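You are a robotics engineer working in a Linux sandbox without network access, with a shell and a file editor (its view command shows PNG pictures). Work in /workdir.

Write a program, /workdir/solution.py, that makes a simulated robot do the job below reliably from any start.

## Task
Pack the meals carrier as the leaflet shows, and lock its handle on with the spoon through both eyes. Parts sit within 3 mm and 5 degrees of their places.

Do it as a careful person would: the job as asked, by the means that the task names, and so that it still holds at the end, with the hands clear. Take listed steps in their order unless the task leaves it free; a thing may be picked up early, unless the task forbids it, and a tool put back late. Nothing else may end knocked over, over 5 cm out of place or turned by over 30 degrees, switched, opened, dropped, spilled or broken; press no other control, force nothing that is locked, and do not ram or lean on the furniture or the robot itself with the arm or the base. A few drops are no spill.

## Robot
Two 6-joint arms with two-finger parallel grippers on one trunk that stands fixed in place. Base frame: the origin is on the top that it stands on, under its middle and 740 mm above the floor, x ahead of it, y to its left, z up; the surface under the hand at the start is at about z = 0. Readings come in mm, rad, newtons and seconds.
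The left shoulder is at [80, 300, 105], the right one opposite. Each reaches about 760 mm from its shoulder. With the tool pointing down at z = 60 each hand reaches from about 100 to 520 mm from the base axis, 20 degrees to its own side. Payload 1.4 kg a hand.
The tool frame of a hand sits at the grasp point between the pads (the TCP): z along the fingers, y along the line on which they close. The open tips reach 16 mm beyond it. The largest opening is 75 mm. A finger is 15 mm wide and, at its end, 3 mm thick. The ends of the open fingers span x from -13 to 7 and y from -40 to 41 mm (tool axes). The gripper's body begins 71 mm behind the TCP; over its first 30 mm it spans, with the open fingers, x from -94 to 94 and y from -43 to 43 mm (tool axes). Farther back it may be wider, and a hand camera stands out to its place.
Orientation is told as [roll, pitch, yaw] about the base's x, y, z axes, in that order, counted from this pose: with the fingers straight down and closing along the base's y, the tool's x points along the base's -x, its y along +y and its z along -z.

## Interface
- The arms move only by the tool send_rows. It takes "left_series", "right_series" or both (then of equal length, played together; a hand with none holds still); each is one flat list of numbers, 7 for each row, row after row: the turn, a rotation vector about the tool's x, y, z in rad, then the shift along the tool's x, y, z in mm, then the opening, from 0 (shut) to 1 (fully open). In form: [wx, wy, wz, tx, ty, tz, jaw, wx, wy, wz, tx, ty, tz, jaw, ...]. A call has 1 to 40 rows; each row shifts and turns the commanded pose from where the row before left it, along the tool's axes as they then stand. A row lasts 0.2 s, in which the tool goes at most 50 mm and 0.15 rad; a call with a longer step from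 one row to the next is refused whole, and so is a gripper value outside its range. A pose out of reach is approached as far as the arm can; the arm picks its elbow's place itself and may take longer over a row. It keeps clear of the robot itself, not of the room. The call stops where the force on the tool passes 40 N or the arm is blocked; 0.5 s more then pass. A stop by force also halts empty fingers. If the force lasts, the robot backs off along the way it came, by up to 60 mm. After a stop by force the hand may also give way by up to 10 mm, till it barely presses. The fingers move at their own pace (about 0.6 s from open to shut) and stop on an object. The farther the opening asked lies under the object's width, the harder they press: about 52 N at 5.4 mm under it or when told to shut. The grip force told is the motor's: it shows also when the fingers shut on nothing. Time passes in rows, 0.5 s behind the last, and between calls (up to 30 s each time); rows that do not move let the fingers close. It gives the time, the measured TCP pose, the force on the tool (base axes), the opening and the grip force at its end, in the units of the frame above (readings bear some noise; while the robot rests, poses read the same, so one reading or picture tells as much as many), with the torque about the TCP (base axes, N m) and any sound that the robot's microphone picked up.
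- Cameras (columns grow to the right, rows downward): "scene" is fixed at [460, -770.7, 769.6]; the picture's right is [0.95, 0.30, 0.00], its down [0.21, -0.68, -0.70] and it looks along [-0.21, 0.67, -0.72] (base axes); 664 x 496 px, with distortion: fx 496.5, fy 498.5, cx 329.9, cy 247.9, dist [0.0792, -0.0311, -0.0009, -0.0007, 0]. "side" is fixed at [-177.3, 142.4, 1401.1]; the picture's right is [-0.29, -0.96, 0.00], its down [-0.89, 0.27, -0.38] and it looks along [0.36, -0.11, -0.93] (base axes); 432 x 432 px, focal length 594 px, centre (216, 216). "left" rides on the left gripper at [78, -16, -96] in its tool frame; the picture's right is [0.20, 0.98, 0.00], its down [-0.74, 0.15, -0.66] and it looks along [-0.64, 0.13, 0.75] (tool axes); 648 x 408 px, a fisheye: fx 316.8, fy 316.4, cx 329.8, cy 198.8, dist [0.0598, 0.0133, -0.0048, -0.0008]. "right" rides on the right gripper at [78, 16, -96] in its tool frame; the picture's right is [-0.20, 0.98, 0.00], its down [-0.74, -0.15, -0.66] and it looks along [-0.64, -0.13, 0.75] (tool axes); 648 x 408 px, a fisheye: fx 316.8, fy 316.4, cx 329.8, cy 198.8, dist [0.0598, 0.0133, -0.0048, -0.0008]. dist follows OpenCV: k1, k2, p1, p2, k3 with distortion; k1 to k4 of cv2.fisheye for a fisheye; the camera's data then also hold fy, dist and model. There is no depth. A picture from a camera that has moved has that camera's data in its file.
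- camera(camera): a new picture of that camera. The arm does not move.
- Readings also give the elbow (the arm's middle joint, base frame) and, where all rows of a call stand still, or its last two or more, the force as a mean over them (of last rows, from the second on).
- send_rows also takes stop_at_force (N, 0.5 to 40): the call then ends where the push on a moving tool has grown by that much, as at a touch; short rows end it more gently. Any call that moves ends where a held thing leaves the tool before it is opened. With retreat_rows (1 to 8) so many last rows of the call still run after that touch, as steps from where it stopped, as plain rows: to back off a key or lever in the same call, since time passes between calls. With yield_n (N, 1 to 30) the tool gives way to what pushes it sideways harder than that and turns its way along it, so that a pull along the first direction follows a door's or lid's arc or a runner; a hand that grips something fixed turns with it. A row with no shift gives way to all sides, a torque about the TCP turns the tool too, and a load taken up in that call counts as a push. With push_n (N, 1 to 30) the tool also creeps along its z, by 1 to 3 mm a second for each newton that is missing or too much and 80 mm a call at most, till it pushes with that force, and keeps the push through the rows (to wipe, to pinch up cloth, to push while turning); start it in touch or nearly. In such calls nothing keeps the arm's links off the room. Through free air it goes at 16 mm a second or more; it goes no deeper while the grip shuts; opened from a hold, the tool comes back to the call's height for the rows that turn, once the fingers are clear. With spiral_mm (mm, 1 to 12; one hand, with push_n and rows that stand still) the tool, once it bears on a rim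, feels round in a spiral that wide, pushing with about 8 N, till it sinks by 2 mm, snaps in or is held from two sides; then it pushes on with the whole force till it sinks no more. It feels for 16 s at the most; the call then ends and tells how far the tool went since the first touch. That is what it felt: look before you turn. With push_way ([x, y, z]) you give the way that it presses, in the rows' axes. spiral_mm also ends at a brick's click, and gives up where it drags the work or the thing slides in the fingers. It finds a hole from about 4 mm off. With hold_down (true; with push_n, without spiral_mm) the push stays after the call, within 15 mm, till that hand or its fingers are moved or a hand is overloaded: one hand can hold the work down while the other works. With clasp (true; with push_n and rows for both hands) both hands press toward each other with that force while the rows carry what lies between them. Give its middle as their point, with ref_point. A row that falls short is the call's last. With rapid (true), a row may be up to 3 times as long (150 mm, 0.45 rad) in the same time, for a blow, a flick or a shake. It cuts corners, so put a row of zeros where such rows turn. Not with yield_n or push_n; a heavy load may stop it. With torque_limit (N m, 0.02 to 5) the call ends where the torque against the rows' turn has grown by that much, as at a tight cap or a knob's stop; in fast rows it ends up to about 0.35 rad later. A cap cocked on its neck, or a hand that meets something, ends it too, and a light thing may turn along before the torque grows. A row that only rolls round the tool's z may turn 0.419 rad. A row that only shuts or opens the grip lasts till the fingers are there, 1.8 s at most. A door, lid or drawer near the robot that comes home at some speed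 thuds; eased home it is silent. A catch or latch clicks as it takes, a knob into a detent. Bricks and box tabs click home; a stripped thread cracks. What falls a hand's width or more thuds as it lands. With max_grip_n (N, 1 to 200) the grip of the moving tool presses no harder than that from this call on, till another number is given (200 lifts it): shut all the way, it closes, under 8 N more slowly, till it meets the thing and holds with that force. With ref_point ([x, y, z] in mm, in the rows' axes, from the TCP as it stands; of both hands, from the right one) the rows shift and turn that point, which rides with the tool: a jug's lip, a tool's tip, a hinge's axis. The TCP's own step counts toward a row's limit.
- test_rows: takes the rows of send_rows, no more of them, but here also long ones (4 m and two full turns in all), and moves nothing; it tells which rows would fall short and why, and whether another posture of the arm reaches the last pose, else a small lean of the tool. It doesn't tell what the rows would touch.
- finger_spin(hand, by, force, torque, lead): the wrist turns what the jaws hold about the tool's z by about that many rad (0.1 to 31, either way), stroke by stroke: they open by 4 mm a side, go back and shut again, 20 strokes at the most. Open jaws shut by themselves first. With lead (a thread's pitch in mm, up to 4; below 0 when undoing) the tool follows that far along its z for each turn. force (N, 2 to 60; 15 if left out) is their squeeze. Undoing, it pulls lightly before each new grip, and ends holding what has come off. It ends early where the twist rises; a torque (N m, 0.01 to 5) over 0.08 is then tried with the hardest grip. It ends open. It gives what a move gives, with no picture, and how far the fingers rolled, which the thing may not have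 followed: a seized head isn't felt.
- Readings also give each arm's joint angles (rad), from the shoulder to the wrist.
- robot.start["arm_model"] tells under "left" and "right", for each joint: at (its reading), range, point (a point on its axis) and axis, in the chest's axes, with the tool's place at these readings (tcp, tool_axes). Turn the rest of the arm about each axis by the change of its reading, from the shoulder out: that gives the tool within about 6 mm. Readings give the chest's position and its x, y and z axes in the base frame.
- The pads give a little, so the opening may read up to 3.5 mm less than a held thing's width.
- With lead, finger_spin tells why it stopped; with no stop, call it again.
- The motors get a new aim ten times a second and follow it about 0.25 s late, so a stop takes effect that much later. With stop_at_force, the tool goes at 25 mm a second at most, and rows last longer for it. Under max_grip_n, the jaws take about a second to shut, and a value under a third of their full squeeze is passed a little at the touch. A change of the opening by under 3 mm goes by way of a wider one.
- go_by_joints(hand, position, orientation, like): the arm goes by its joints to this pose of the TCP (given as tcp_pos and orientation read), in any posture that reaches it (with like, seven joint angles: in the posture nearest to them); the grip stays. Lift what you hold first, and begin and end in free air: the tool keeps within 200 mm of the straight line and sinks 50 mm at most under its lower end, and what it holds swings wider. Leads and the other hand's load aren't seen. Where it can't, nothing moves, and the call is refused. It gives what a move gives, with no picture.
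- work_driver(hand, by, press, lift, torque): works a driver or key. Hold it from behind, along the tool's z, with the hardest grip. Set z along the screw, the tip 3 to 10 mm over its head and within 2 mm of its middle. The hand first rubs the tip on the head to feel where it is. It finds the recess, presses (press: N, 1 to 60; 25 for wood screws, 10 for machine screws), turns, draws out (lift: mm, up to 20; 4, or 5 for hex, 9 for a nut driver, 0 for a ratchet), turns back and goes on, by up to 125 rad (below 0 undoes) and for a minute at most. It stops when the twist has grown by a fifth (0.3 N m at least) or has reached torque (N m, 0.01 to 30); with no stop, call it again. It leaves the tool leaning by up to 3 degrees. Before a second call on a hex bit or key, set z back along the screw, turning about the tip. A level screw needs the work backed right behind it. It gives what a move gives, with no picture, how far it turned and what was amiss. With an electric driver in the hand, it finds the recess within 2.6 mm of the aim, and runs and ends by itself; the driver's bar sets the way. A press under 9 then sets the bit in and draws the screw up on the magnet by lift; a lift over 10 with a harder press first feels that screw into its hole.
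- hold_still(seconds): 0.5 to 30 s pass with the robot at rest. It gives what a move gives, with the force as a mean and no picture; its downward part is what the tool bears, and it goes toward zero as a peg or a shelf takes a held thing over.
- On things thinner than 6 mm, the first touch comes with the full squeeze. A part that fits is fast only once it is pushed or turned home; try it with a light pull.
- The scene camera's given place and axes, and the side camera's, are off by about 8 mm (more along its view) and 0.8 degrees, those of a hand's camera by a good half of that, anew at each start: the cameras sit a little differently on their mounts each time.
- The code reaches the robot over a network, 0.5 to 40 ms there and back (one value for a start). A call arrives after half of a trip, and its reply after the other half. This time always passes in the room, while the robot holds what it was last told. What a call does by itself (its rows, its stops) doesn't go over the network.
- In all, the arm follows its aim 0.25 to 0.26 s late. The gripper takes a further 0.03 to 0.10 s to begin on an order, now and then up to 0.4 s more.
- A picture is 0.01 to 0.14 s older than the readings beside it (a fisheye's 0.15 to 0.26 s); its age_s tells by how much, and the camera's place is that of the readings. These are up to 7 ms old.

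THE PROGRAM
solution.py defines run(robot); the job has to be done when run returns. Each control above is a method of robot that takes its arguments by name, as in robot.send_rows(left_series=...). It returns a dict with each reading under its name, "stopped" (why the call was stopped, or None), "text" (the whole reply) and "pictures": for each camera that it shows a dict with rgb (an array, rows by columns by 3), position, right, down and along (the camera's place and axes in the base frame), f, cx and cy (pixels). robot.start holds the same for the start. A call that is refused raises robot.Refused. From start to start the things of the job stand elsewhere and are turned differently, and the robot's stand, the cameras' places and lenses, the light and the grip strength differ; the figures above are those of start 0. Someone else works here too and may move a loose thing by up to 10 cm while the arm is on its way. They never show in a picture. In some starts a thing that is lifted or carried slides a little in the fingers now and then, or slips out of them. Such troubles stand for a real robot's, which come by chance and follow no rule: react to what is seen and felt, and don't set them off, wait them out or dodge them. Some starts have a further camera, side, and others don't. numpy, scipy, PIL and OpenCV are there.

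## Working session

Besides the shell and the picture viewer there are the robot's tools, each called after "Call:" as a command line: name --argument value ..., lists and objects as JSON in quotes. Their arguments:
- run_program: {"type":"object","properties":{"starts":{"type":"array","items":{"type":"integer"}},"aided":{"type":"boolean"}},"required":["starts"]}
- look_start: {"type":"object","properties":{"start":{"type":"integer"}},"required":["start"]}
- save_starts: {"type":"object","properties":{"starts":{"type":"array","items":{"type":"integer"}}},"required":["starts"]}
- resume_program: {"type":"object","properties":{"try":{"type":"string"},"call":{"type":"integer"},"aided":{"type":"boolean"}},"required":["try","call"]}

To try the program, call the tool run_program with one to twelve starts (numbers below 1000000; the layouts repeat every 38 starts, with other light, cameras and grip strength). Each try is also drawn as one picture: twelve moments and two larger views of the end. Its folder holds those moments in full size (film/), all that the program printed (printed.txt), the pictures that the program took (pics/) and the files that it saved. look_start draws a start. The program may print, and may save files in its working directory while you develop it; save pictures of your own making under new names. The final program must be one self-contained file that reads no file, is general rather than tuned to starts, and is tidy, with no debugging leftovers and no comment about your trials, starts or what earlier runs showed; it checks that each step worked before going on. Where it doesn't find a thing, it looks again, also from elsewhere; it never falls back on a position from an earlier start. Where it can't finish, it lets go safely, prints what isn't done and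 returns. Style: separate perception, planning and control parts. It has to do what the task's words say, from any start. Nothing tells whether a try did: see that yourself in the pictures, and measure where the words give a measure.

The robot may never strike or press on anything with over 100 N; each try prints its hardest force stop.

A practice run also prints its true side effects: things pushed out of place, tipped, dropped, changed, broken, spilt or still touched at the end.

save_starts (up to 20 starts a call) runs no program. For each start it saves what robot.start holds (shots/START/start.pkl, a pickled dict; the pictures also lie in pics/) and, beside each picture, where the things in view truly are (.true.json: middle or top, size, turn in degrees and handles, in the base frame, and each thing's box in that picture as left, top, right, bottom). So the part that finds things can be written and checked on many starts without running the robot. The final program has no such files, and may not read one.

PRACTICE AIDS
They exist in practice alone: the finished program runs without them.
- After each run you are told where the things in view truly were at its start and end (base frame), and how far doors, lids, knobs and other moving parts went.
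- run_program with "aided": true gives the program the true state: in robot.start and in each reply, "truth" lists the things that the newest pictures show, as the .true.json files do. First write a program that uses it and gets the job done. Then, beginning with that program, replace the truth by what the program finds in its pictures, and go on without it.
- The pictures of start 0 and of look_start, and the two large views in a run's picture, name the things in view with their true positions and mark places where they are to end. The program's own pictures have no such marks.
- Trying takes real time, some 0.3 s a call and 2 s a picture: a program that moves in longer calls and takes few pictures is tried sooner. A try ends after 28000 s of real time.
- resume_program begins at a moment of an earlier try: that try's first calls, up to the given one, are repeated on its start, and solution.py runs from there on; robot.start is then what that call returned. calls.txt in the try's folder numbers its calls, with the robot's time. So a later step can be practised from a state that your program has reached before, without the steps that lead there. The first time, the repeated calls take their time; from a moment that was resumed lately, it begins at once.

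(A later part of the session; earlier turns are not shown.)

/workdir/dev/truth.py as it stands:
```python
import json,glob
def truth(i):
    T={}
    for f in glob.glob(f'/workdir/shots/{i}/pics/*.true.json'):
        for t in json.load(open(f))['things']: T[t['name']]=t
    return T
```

View /workdir/dev/scenes0.png

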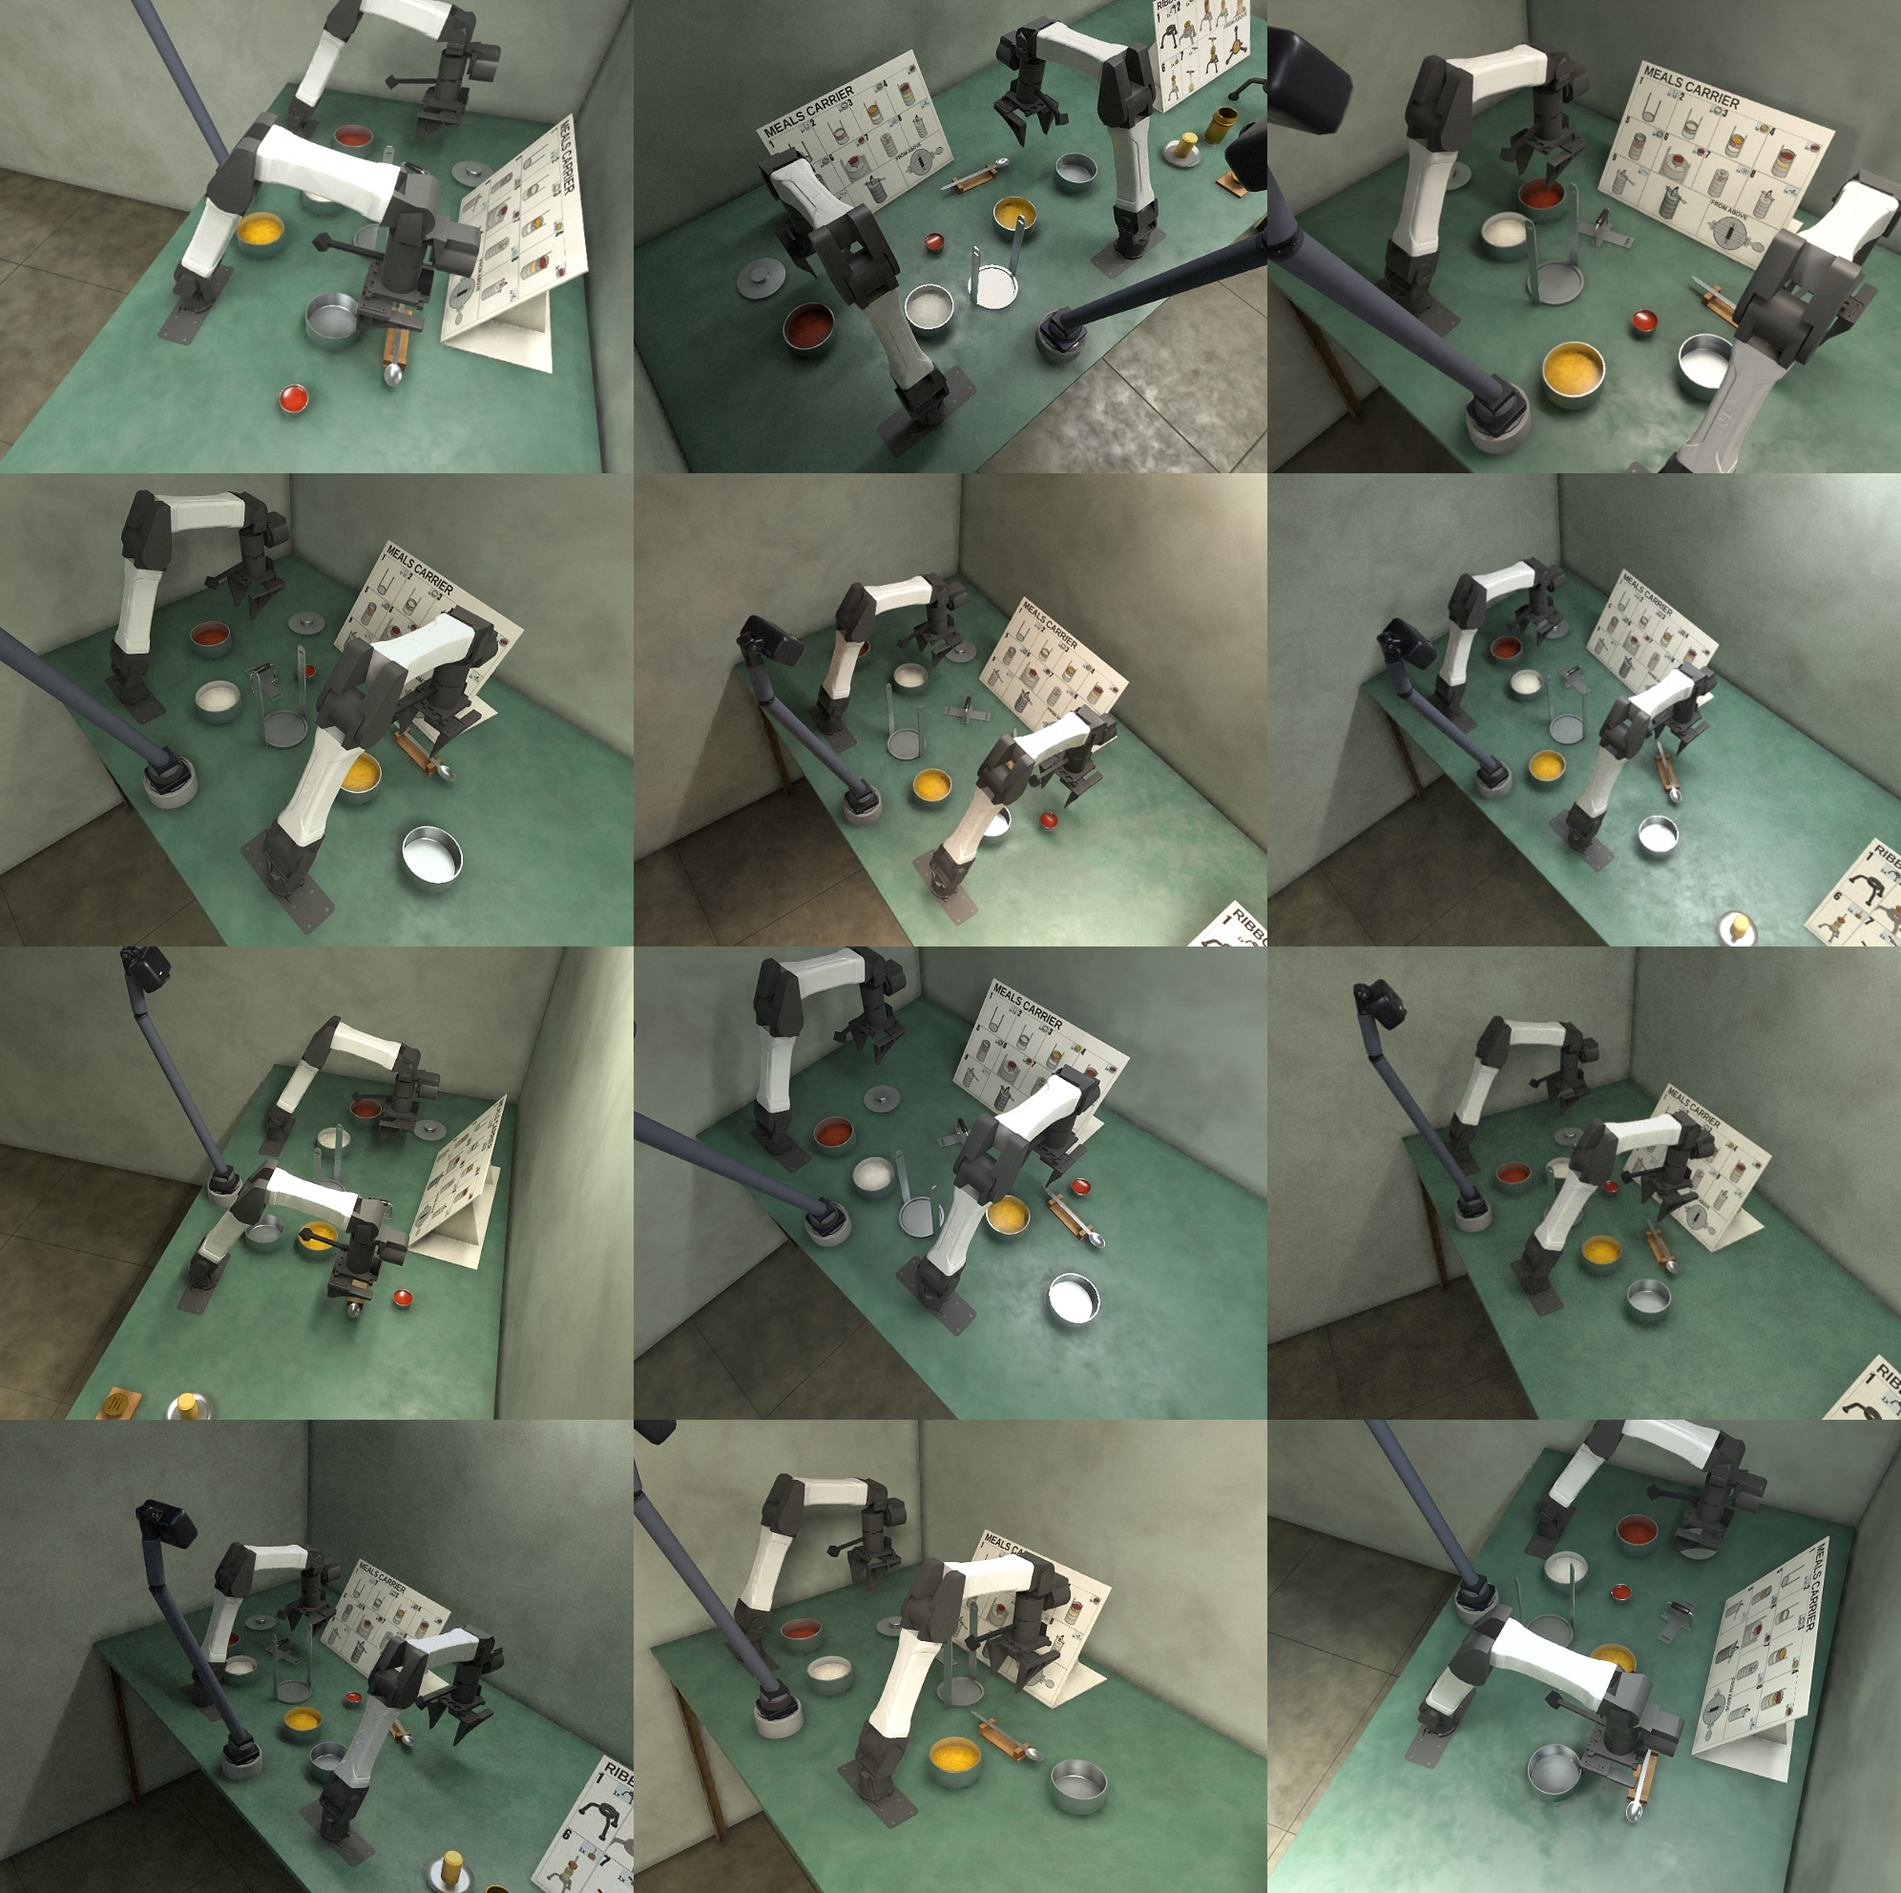

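```bash
cd /workdir/dev; python3 -c "
from truth import *
names=['carrier frame','boiled rice tin','dal tin','chicken curry tin','empty tin','pickle cup','carrier lid','carrier handle','locking spoon','leaflet']
print(names)
for i in range(38):
    T=truth(i)
    print('%2d'%i,' | '.join(('%4d %4d'%tuple(T[n]['centre'][:2])+(' %4d'%T[n]['yaw'] if n in ('carrier frame','carrier handle','locking spoon','leaflet') else '')) if n in T else '-' for n in names))
for n in names: print(n,set(tuple(truth(i)[n]['size']) for i in range(38) if n in truth(i)))
"
python3 -c "
from PIL import Image
import json
from truth import *
best=[]
for i in range(38):
  for c in ('scene','side'):
    for t in json.load(open(f'../shots/{i}/pics/000_{c}.true.json'))['things']:
        if t['name']=='leaflet':
            b=t['box']; best.append(((b[2]-b[0])*(b[3]-b[1]),i,c,b))
best.sort(reverse=True)
print(best[:8])
W=Image.new('RGB',(1800,1200))
for j,(a,i,c,b) in enumerate(best[:6]):
    W.paste(Image.open(f'../shots/{i}/pics/000_{c}.png').crop(b).resize((600,600),Image.LANCZOS),(600*(j%3),600*(j//3)))
W.save('leaf.png')
"
```

```text
['carrier frame', 'boiled rice tin', 'dal tin', 'chicken curry tin', 'empty tin', 'pickle cup', 'carrier lid', 'carrier handle', 'locking spoon', 'leaflet']
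 0  371  -35  102 |  214   61 |  121 -113 |  224  294 |  338 -280 |  319 -446 |  549  278 |  403  197   65 |  459 -272  -86 |  630  -40  -90
 1  180   26   91 |  215  178 |  283 -133 |  337  398 |  293 -356 |  352   61 |  532  424 |  396  232  -94 |  453 -152  -99 |  631   61  -87
 2  273  127 -177 |  289  277 |  132  -43 |  418  299 |  293 -207 |  301  -69 |  352  544 |  441  145  -74 |  434 -180  -96 |  650   38  -88
 3  270  -27 -178 |  195  126 |  293 -238 |  306  336 |  274 -451 |  422   75 |  569  246 |  326  129  -93 |  455 -272  -98 |  630  -95  -99
 4  209  116  106 |  345  310 |  180  -63 |  258  516 |  250 -232 |  381 -313 |  560  346 |  425  115  135 |  436 -107 -127 |  642    5  -88
 5  282   -6  107 |  294  200 |  133  -82 |  341  361 |  207 -445 |  328 -189 |  544  354 |  431  129  -94 |  381 -324 -122 |  635  -11  -96
 6  281   85 -106 |  250  287 |  309 -114 |  313  464 |  164 -129 |  558 -233 |  530  460 |  443   48  -90 |  443 -221  -86 |  649  143  -95
 7  172 -141   85 |  161   18 |  307 -302 |  176  197 |  251 -529 |  505 -379 |  366  224 |  428  -43  153 |  423 -408 -101 |  652  -89  -92
 8  233 -101   34 |  304   51 |  245 -307 |  162   96 |  274 -493 |  403  -72 |  420  239 |  428   69  -95 |  404 -346 -102 |  603 -195  -86
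 9  284  179   -2 |  203  340 |  205   20 |  242  501 |  173 -139 |  395   34 |  433  579 |  379  364  -79 |  418 -119 -112 |  611  150  -94
10  384 -160   22 |  163   65 |  214 -354 |  193  271 |  357 -551 |  250  -91 |  433  187 |  443   12  -91 |  348 -355  -87 |  608 -124  -90
11  184  -12 -139 |  160  158 |  354  -59 |  280  339 |  329 -329 |  304  151 |  429  385 |  450  135 -103 |  492 -263  -85 |  652   31  -86
12  271 -154  160 |  133   44 |  198 -382 |  167  187 |  287 -558 |  310 -304 |  463  223 |  351   70   42 |  409 -387  -81 |  617 -194  -95
13  437  -89   92 |  248  134 |  236  -51 |  240  329 |  321 -436 |  180 -187 |  420  305 |  444  126  -97 |  459 -302  -87 |  647  -90  -96
14  234   -7  157 |  229  199 |  214 -203 |  187  340 |  339 -428 |  402   40 |  336  348 |  370  171 -104 |  450 -272  -90 |  614  -49  -81
15  189  194 -179 |  258  351 |  304   13 |  177  601 |  173 -140 |  415  167 |  529  478 |  386  345  -84 |  444  -65  -84 |  649  156  -99
16  388  271  -89 |  234  376 |  166   93 |  161  528 |  224 -172 |  304  114 |  378  638 |  412  442 -102 |  443  -13  -83 |  644  228  -88
17  306  156 -127 |  210  336 |  317   -2 |  179  508 |  155  -88 |  439  226 |  563  560 |  376  383 -114 |  438  -30  -95 |  601  147  -91
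18  219   -2   32 |  224  165 |  267 -205 |  266  330 |  355 -400 |  396 -140 |  445  379 |  426   54 -136 |  486 -214  -91 |  636   -2  -90
19  229  165   13 |  273  333 |   85  111 |  188  487 |  291   -9 |  395  118 |  538  494 |  411  275 -107 |  440 -122 -102 |  623  165  -99
20  270   11  -15 |  297  156 |  193 -153 |  280  309 |  273 -372 |  442   19 |  434  368 |  453  147  -93 |  367 -181  -92 |  628   14  -90
21  195   69  146 |  384  227 |  210  -96 |  224  415 |  297 -363 |  354  -23 |  589  360 |  394   94 -178 |  455 -176 -107 |  650    7  -95
22  281   83  -43 |  256  244 |  155 -108 |  240  403 |  211 -334 |  303 -202 |  460  428 |  433  264  -69 |  441 -211  -63 |  628    6  -92
23  150   -6   21 |  241  154 |  177 -197 |  254  284 |  222 -358 |  326   44 |  395  440 |  427  -73  -14 |  415 -247  -64 |  624  -98  -91
24  232  -46  -71 |  285  164 |  262 -196 |  270  346 |  186 -360 |  398 -132 |  439  370 |  416  151  -79 |  384 -323  -89 |  588  -41  -90
25  226    5 -133 |  209  172 |  344 -154 |  277  384 |  339 -407 |  191 -344 |  498  342 |  420  146 -117 |  452 -199 -102 |  628  -67  -98
26  246   12 -177 |  235  184 |  189 -133 |  196  369 |  304 -367 |  376 -103 |  581  302 |  420  117  175 |  484 -183 -104 |  655  -14  -96
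27  308   52  -94 |  146   88 |  198 -106 |  289  301 |  320 -270 |  439   27 |  473  399 |  429  149   84 |  450 -145  -90 |  629  -25  -85
28  199  -30 -176 |  239  122 |  183 -181 |  258  386 |  343 -331 |  369 -155 |  475  318 |  412   47 -105 |  442 -253  -90 |  627 -108 -103
29  180 -118 -163 |  134  137 |  414 -127 |  288  344 |  281 -436 |  198 -268 |  539  232 |  373   40  103 |  452 -349 -101 |  622 -110  -91
30  229 -174  145 |  156   -6 |  241 -335 |  264  234 |  226 -536 |  455 -119 |  501  268 |  330  -27    2 |  431 -358  -99 |  628 -222  -89
31  183  339  161 |  148  479 |  124  132 |  310  638 |  171  -60 |  345  255 |  517  579 |  386  386 -120 |  455   85  -66 | -
32  188   99  -72 |  188  274 |  186 -128 |  326  405 |  326 -365 |  623 -202 |  528  439 |  388  182  174 |  405 -168 -103 |  613  113  -92
33  414  198  -93 |  282   40 |  181 -182 |  265  291 |  291 -387 |  319 -202 |  455  378 |  440  -24  -59 |  461 -282  -94 |  647  -42  -86
34  185   80 -108 |  228  246 |  328  -79 |  290  428 |  151 -112 |  331   40 |  585  441 |  419  218  -74 |  380 -251  -66 |  632  127  -97
35  237    7   39 |  197  180 |  219 -211 |  315  370 |  333 -434 |  390 -107 |  471  310 |  414   72  103 |  446 -280  -94 |  620  -77  -82
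36  370  -53  -11 |  124  130 |  147 -158 |  230  351 |  231 -308 |  185   -4 |  485  301 |  324  126  125 |  375 -333 -104 |  606  -83  -88
37  227   69   24 |  196  274 |  208 -100 |  310  458 |  313 -323 |  367  -47 |  519  411 |  449  196  -91 |  430 -204 -107 |  627   10  -82
carrier frame {(120.0, 112.0, 221.0)}
boiled rice tin {(104.0, 104.0, 47.0)}
dal tin {(104.0, 104.0, 47.0)}
chicken curry tin {(104.0, 104.0, 47.0)}
empty tin {(104.0, 104.0, 47.0)}
pickle cup {(48.0, 48.0, 27.0)}
carrier lid {(107.0, 107.0, 24.0)}
carrier handle {(140.0, 76.0, 60.0)}
locking spoon {(208.0, 29.0, 7.0)}
leaflet {(420.0, 193.0, 265.0)}
[(71148, 28, 'scene', [-1, 182, 241, 476]), (70380, 36, 'scene', [319, 52, 595, 307]), (56760, 20, 'scene', [286, -5, 544, 215]), (55973, 2, 'scene', [346, 61, 597, 284]), (54516, 13, 'scene', [52, -2, 283, 234]), (53628, 30, 'scene', [81, -4, 299, 242]), (52756, 19, 'scene', [346, 182, 564, 424]), (50932, 33, 'scene', [322, 80, 560, 294])]
```

View /workdir/dev/leaf.png

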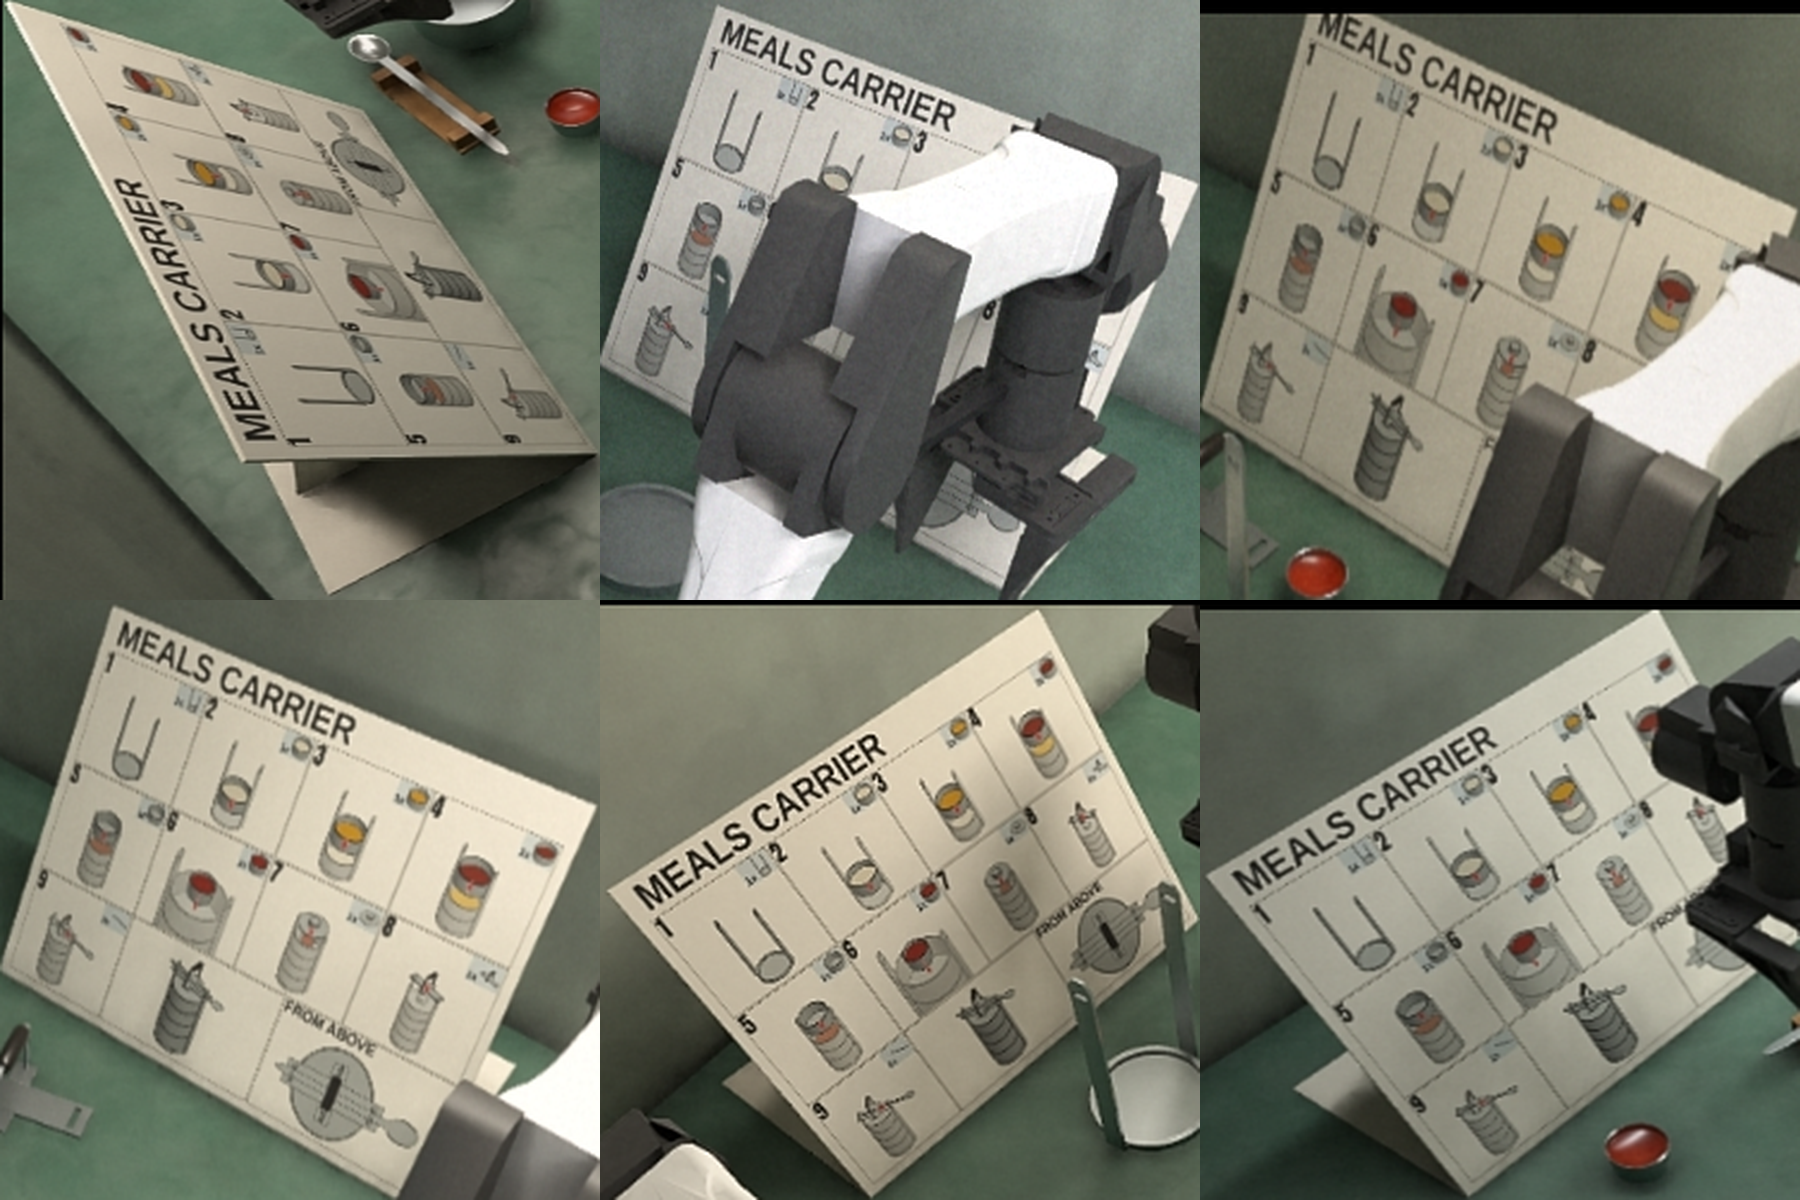

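```bash
cd /workdir/dev; cat > cam0.py <<'E'
import numpy as np, cv2
def project(p,X):
    X=np.asarray(X,float)
    R=np.array([p['right'],p['down'],p['along']],float)
    c=(X-np.array(p['position']))@R.T
    fx=p['f'];fy=p.get('fy',fx);d=p.get('dist');m=p.get('model')
    if m=='fisheye':
        r=np.hypot(c[...,0],c[...,1]);th=np.arctan2(r,c[...,2]);t2=th*th
        s=th*(1+t2*(d[0]+t2*(d[1]+t2*(d[2]+t2*d[3]))))/np.maximum(r,1e-9)
        x=c[...,0]*s;y=c[...,1]*s
    else:
        x=c[...,0]/c[...,2];y=c[...,1]/c[...,2]
        if d is not None:
            r2=x*x+y*y;k=1+r2*(d[0]+r2*(d[1]+r2*d[4]))
            x,y=x*k+2*d[2]*x*y+d[3]*(r2+2*x*x),y*k+d[2]*(r2+2*y*y)+2*d[3]*x*y
    return np.stack([fx*x+p['cx'],fy*y+p['cy']],-1)
E
python3 -c "
import pickle,numpy as np,cv2
from truth import *
from cam0 import *
ims=[]
for i in range(38):
    T=truth(i)
    if 'leaflet' not in T: continue
    s=pickle.load(open(f'../shots/{i}/start.pkl','rb'))
    L=T['leaflet'];a=np.radians(L['yaw']);ex=np.array([np.cos(a),np.sin(a),0]);ey=np.array([-np.sin(a),np.cos(a),0])
    u,v=np.meshgrid(np.linspace(-215,215,330),np.linspace(.52,-.52,250))
    X=np.array(L['centre'])+u[...,None]*ex+v[...,None]*(ey*190+np.array([0,0,265]))
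    best=None
    for c in ('scene','side'):
        p=s['pictures'][c];uv=project(p,X).astype(np.float32)
        im=cv2.remap(p['rgb'],uv[...,0],uv[...,1],cv2.INTER_CUBIC)
        sc=np.abs(cv2.Laplacian(cv2.GaussianBlur(im[...,1],(0,0),1.5).astype(float),cv2.CV_64F)).mean()
        if best is None or sc>best[0]: best=(sc,im)
    im=best[1].copy();cv2.putText(im,str(i),(280,25),0,.8,(255,0,0),2);ims.append(im)
while len(ims)%6: ims.append(ims[0]*0)
cv2.imwrite('leaf.png',np.vstack([np.hstack(ims[k:k+6]) for k in range(0,len(ims),6)])[...,::-1])
"
cat > ../solution.py <<'E'
import numpy as np, pickle, time
def run(robot):
    print([a for a in dir(robot)])
    def show(tag,r):
        print('==',tag,{k:(v if k not in('pictures','text') else list(v) if k=='pictures' else '') for k,v in r.items() if k!='truth'})
        print(r['text'][:300])
    print(robot.start.get('truth'))
    r=robot.send_rows(left_series=[0,0,0,0,0,0,1]); show('zero',r); print(r['text']); print(r.get('truth'))
    r=robot.send_rows(left_series=[0,0,0,0,0,0,1]); show('zero',r)
    r=robot.send_rows(left_series=[0,0,0,0,0,-10,1]); show('up',r)
    r=robot.send_rows(left_series=[0,0,0,0,0,10,1]); show('down',r)
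    r=robot.test_rows(left_series=[0,0,0,0,0,-30,1]*6); print(r)
    r=robot.camera(camera='left'); show('cam',r); print(r.get('truth'))
    r=robot.go_by_joints(hand='left',position=[400,300,300],orientation=[0,-0.8,0]); show('gbj',r)
    r=robot.send_rows(left_series=[0,0,0,0,0,0,0]); show('zero',r)
    r=robot.hold_still(seconds=1); show('hold',r)
    for c in ('left','scene','side'): robot.camera(camera=c)
E
```

```text
(no output)
```

View /workdir/dev/leaf.png

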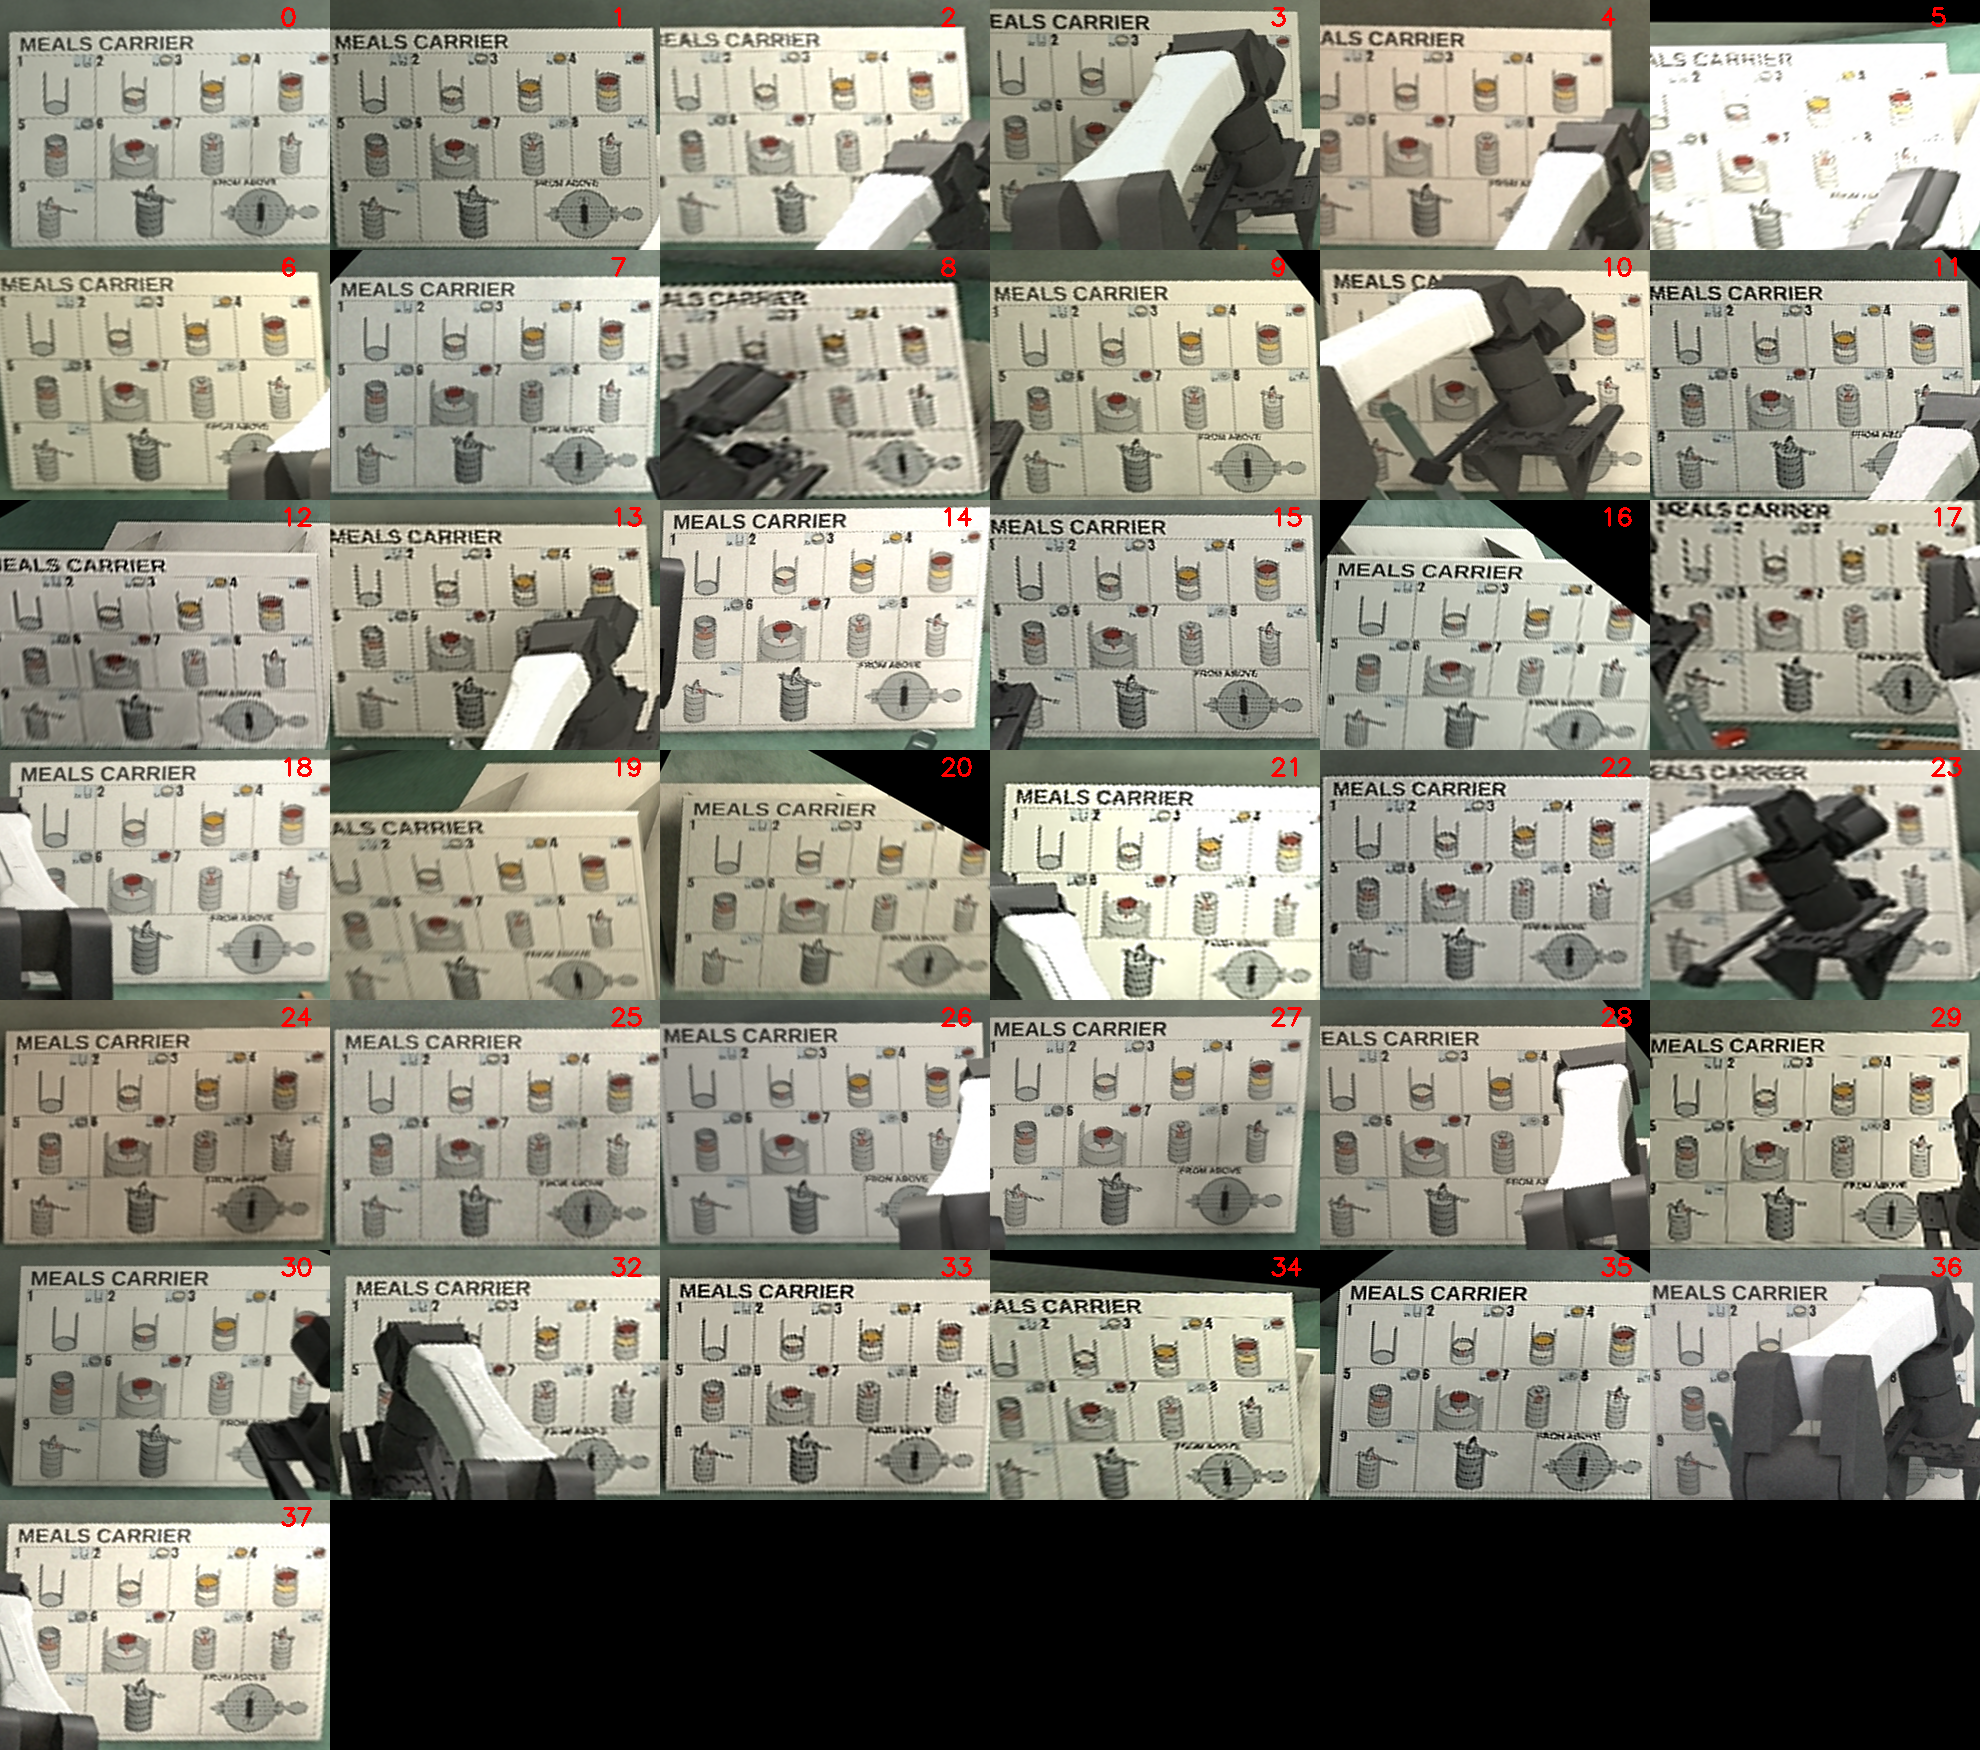

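Call:
run_program --starts '[2]' --aided true

```text
start 2: the program ran to its end; ended at 7 s after 12 calls; force stops 0; side effects: none; picture: runs/003_start2/film.png
truly, at the start (base frame, mm): carrier frame middle [273.0, 127.0, 110.0], turned -177.0 degrees; boiled rice tin middle [289.0, 277.0, 24.0], turned -86.0 degrees; dal tin middle [132.0, -43.0, 24.0], turned -157.0 degrees; chicken curry tin middle [418.0, 299.0, 24.0], turned 6.0 degrees; empty tin middle [293.0, -207.0, 24.0], turned -86.0 degrees; pickle cup middle [301.0, -69.0, 14.0], turned -142.0 degrees; carrier lid middle [352.0, 544.0, 12.0], turned 22.0 degrees; carrier handle middle [441.0, 145.0, 30.0], turned -74.0 degrees; locking spoon middle [434.0, -180.0, 24.0], turned -96.0 degrees; spoon rest middle [435.0, -178.0, 12.0], turned -96.0 degrees; leaflet middle [650.0, 38.0, 133.0], turned -88.0 degrees
truly, at the end (base frame, mm): carrier frame middle [273.0, 127.0, 110.0], turned -177.0 degrees; boiled rice tin middle [289.0, 277.0, 24.0], turned -86.0 degrees; dal tin middle [132.0, -43.0, 24.0], turned -157.0 degrees; chicken curry tin middle [418.0, 299.0, 24.0], turned 6.0 degrees; empty tin middle [293.0, -207.0, 24.0], turned -86.0 degrees; pickle cup middle [301.0, -69.0, 14.0], turned -142.0 degrees; carrier lid middle [352.0, 544.0, 12.0], turned 22.0 degrees; carrier handle middle [441.0, 145.0, 30.0], turned -74.0 degrees; locking spoon middle [434.0, -180.0, 24.0], turned -96.0 degrees; spoon rest middle [435.0, -178.0, 12.0], turned -96.0 degrees; leaflet middle [650.0, 38.0, 133.0], turned -88.0 degrees
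1.077, 1.573, 0.003]
left_elbow: [43.0, 300.0, 365.9]
rig
== zero {'stopped': None, 'text': '', 't': 5.2, 'left_tcp_pos': [400.2, 299.5, 299.6], 'left_orientation': [-0.004, -0.803, 0.002], 'left_force': [0.7, 0.2, 0.2], 'left_mean force': [0.69, 0.21, 0.54], 'left_wrist_torque': [0.02, -0.01, -0.01], 'left_finger_gap': 0.0, 'left_finger_force': 36.4, 'left_joint angles': [0.0, -0.141, 0.0, 1.403, 1.077, 1.569, 0.002], 'left_elbow': [43.0, 300.0, 365.9], 'right_tcp_pos': [397.8, -296.3, 118.1], 'right_orientation': [0.005, 0.035, 0.002], 'right_force': [-0.2, -0.4, -0.8], 'right_mean force': [-0.02, 0.16, 0.1], 'right_wrist_torque': [0.0, -0.02, 0.0], 'right_finger_gap': 75.0, 'right_finger_force': 0.2, 'right_joint angles': [0.007, 0.464, 0.0, 1.286, 1.426, 1.566, 0.007], 'right_elbow': [197.9, -298.7, 341.0], "left joints allow a turn about the tool's z of": [2.094, -2.094], 'chest position': [0.2, 0.1, 104.9], 'chest axes': [[1.0, 0.0, 0.0], [0.0, 1.0, 0.0], [0.0, 0.0, 1.0]], 'pictures': []}
t: 5.2
left_tcp_pos: [400.2, 299.5, 299.6]
left_orientation: [-0.004, -0.803, 0.002]
left_force: [0.7, 0.2, 0.2]
left_mean force: [0.69, 0.21, 0.54]
left_wrist_torque: [0.02, -0.01, -0.01]
left_finger_gap: 0.0
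left_finger_force: 36.4
left_joint angles: [0.0, -0.141, 0.0, 1.403, 1.077, 1.569, 0.002]

== hold {'stopped': None, 'text': '', 't': 6.7, 'left_tcp_pos': [400.2, 299.5, 299.6], 'left_orientation': [-0.004, -0.803, 0.002], 'left_force': [0.1, -0.2, 0.5], 'left_mean force': [0.42, 0.02, 0.55], 'left_wrist_torque': [-0.03, 0.02, 0.0], 'left_finger_gap': 0.0, 'left_finger_force': 36.8, 'left_joint angles': [0.0, -0.141, 0.0, 1.403, 1.077, 1.569, 0.002], 'left_elbow': [43.0, 300.0, 365.9], 'right_tcp_pos': [397.8, -296.3, 118.1], 'right_orientation': [0.005, 0.035, 0.002], 'right_force': [-0.2, 0.4, 0.0], 'right_mean force': [0.02, -0.04, -0.03], 'right_wrist_torque': [-0.02, -0.03, -0.03], 'right_finger_gap': 75.0, 'right_finger_force': 0.0, 'right_joint angles': [0.007, 0.464, 0.0, 1.286, 1.426, 1.566, 0.007], 'right_elbow': [197.9, -298.7, 341.0], 'chest position': [0.2, 0.1, 104.9], 'chest axes': [[1.0, 0.0, 0.0], [0.0, 1.0, 0.0], [0.0, 0.0, 1.0]], 'pictures': []}
t: 6.7
left_tcp_pos: [400.2, 299.5, 299.6]
left_orientation: [-0.004, -0.803, 0.002]
left_force: [0.1, -0.2, 0.5]
left_mean force: [0.42, 0.02, 0.55]
left_wrist_torque: [-0.03, 0.02, 0.0]
left_finger_gap: 0.0
left_finger_force: 36.8
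left_joint angles: [0.0, -0.141, 0.0, 1.403, 1.077, 1.569, 0.002]
l
```

```bash
cd /workdir; ls -R runs/003_start2 | head -40; cat runs/003_start2/calls.txt; head -c 900 runs/003_start2/printed.txt; echo; grep -E "^==|^\{" runs/003_start2/printed.txt | cut -c1-330; grep -E "^\{" runs/003_start2/printed.txt | cut -c1-1500;  grep -E "^== cam" runs/003_start2/printed.txt | cut -c330-1500; grep -v -E "^(==|\{|\[|left_|right_|t:|chest)" runs/003_start2/printed.txt
```

```text
runs/003_start2:
calls.txt
film
film.png
pics
printed.txt
solution.py

runs/003_start2/film:
00_0s.png
01_0s.png
02_5s.png
03_5s.png
04_5s.png
05_5s.png
06_7s.png
07_7s.png
08_7s.png
09_7s.png
10_7s.png
11_7s.png

runs/003_start2/pics:
000_left.json
000_left.png
000_right.json
000_right.png
000_scene.json
000_scene.png
000_side.json
000_side.png
006_left.json
006_left.png
011_left.json
011_left.png
012_scene.json
012_scene.png
013_side.json
013_side.png
1 0.8 s send_rows
2 1.5 s send_rows
3 2.2 s send_rows
4 2.9 s send_rows
5 3.0 s test_rows
6 3.0 s camera
7 4.1 s go_by_joints
8 5.2 s send_rows
9 6.7 s hold_still
10 6.8 s camera
11 6.8 s camera
12 6.8 s camera
['Refused', '__class__', '__delattr__', '__dict__', '__dir__', '__doc__', '__eq__', '__firstlineno__', '__format__', '__ge__', '__getattr__', '__getattribute__', '__getstate__', '__gt__', '__hash__', '__init__', '__init_subclass__', '__le__', '__lt__', '__module__', '__ne__', '__new__', '__reduce__', '__reduce_ex__', '__repr__', '__setattr__', '__sizeof__', '__static_attributes__', '__str__', '__subclasshook__', '__weakref__', '_answer', '_n', 'start']
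[{'name': 'carrier frame', 'centre': [273.0, 127.0, 110.0], 'size': [120.0, 112.0, 221.0], 'yaw': -177.0, 'tilt': 0, 'foot_top_z': [0.0, 221.0]}, {'name': 'boiled rice tin', 'centre': [289.0, 277.0, 24.0], 'size': [104.0, 104.0, 47.0], 'yaw': -86.0, 'tilt': 0, 'foot_top_z': [0.0, 47.0]}, {'name': 'dal tin', 'centre': [132.0, -43.0, 24.0], 'size': [104.0, 104.0, 47.0], 'yaw': -157.0, 'tilt': 0, 'foot_top_z': [0.0, 47.0]}, {'name': 'chicken 
== zero {'stopped': None, 'text': '', 't': 0.8, 'left_tcp_pos': [397.0, 296.3, 109.9], 'left_orientation': [-0.004, 0.027, -0.002], 'left_force': [0.1, -1.0, 0.1], 'left_mean force': [0.11, -0.31, -0.15], 'left_wrist_torque': [0.02, -0.02, -0.01], 'left_finger_gap': 75.0, 'left_finger_force': 0.1, 'left_joint angles': [0.007, 0.
== zero {'stopped': None, 'text': '', 't': 1.5, 'left_tcp_pos': [397.0, 296.3, 109.9], 'left_orientation': [-0.004, 0.027, -0.002], 'left_force': [0.3, 0.6, 1.0], 'left_mean force': [-0.19, -0.11, 0.08], 'left_wrist_torque': [0.03, 0.04, 0.01], 'left_finger_gap': 75.0, 'left_finger_force': 0.0, 'left_joint angles': [0.007, 0.45,
== up {'stopped': None, 'text': '', 't': 2.2, 'left_tcp_pos': [396.2, 296.0, 119.0], 'left_orientation': [-0.003, 0.028, -0.002], 'left_force': [-2.3, 0.1, -0.4], 'left_wrist_torque': [-0.02, -0.02, -0.02], 'left_finger_gap': 75.0, 'left_finger_force': 0.0, 'left_joint angles': [0.009, 0.452, 0.0, 1.299, 1.419, 1.566, 0.007], 'l
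== down {'stopped': None, 'text': '', 't': 2.9, 'left_tcp_pos': [396.5, 295.5, 110.2], 'left_orientation': [-0.003, 0.028, -0.003], 'left_force': [-2.7, 0.3, -0.9], 'left_wrist_torque': [-0.03, 0.03, 0.01], 'left_finger_gap': 75.0, 'left_finger_force': 0.0, 'left_joint angles': [0.01, 0.452, 0.0, 1.333, 1.384, 1.566, 0.007], 'le
{'stopped': None, 'text': 'left hand would fall short: row 2, 3, 4, 5, 6 (row 2: joint 4 at its end (1 is at the shoulder); short by 24.0 mm and 0.0 rad; no clear posture reaches the last pose from here; it does with the tool turned by [0.0, -0.524, 0.0] rad about the base axes)', 'left hand would fall short': 'row 2, 3, 4, 5, 6
== cam {'stopped': None, 'text': '', 'taken': '', 'pictures': ['left']}
== gbj {'stopped': None, 'text': '', 't': 4.1, 'left_tcp_pos': [400.9, 299.9, 304.9], 'left_orientation': [-0.004, -0.817, 0.005], 'left_force': [-0.8, -0.7, -1.9], 'left_wrist_torque': [0.01, 0.0, 0.01], 'left_finger_gap': 75.0, 'left_finger_force': 0.1, 'left_joint angles': [0.0, -0.141, 0.0, 1.389, 1.077, 1.573, 0.003], 'left
== zero {'stopped': None, 'text': '', 't': 5.2, 'left_tcp_pos': [400.2, 299.5, 299.6], 'left_orientation': [-0.004, -0.803, 0.002], 'left_force': [0.7, 0.2, 0.2], 'left_mean force': [0.69, 0.21, 0.54], 'left_wrist_torque': [0.02, -0.01, -0.01], 'left_finger_gap': 0.0, 'left_finger_force': 36.4, 'left_joint angles': [0.0, -0.141,
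== hold {'stopped': None, 'text': '', 't': 6.7, 'left_tcp_pos': [400.2, 299.5, 299.6], 'left_orientation': [-0.004, -0.803, 0.002], 'left_force': [0.1, -0.2, 0.5], 'left_mean force': [0.42, 0.02, 0.55], 'left_wrist_torque': [-0.03, 0.02, 0.0], 'left_finger_gap': 0.0, 'left_finger_force': 36.8, 'left_joint angles': [0.0, -0.141, 
{'stopped': None, 'text': 'left hand would fall short: row 2, 3, 4, 5, 6 (row 2: joint 4 at its end (1 is at the shoulder); short by 24.0 mm and 0.0 rad; no clear posture reaches the last pose from here; it does with the tool turned by [0.0, -0.524, 0.0] rad about the base axes)', 'left hand would fall short': 'row 2, 3, 4, 5, 6 (row 2: joint 4 at its end (1 is at the shoulder); short by 24.0 mm and 0.0 rad; no clear posture reaches the last pose from here; it does with the tool turned by [0.0, -0.524, 0.0] rad about the base axes)', 'truth': [{'name': 'carrier frame', 'centre': [273.0, 127.0, 110.0], 'size': [120.0, 112.0, 221.0], 'yaw': -177.0, 'tilt': 0, 'foot_top_z': [0.0, 221.0]}, {'name': 'boiled rice tin', 'centre': [289.0, 277.0, 24.0], 'size': [104.0, 104.0, 47.0], 'yaw': -86.0, 'tilt': 0, 'foot_top_z': [0.0, 47.0]}, {'name': 'dal tin', 'centre': [132.0, -43.0, 24.0], 'size': [104.0, 104.0, 47.0], 'yaw': -157.0, 'tilt': 0, 'foot_top_z': [0.0, 47.0]}, {'name': 'chicken curry tin', 'centre': [418.0, 299.0, 24.0], 'size': [104.0, 104.0, 47.0], 'yaw': 6.0, 'tilt': 0, 'foot_top_z': [0.0, 47.0]}, {'name': 'empty tin', 'centre': [293.0, -207.0, 24.0], 'size': [104.0, 104.0, 47.0], 'yaw': -86.0, 'tilt': 0, 'foot_top_z': [0.0, 47.0]}, {'name': 'pickle cup', 'centre': [301.0, -69.0, 14.0], 'size': [48.0, 48.0, 27.0], 'yaw': -142.0, 'tilt': 0, 'foot_top_z': [0.0, 27.0]}, {'name': 'carrier lid', 'centre': [352.0, 544.0, 12.0], 'size': [107.0, 107.0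, 24.0], 'yaw': 22.0, 'tilt': 0

left joints allow a turn about the tool's z of: [2.094, -2.094]

r
taken
rig

l
```

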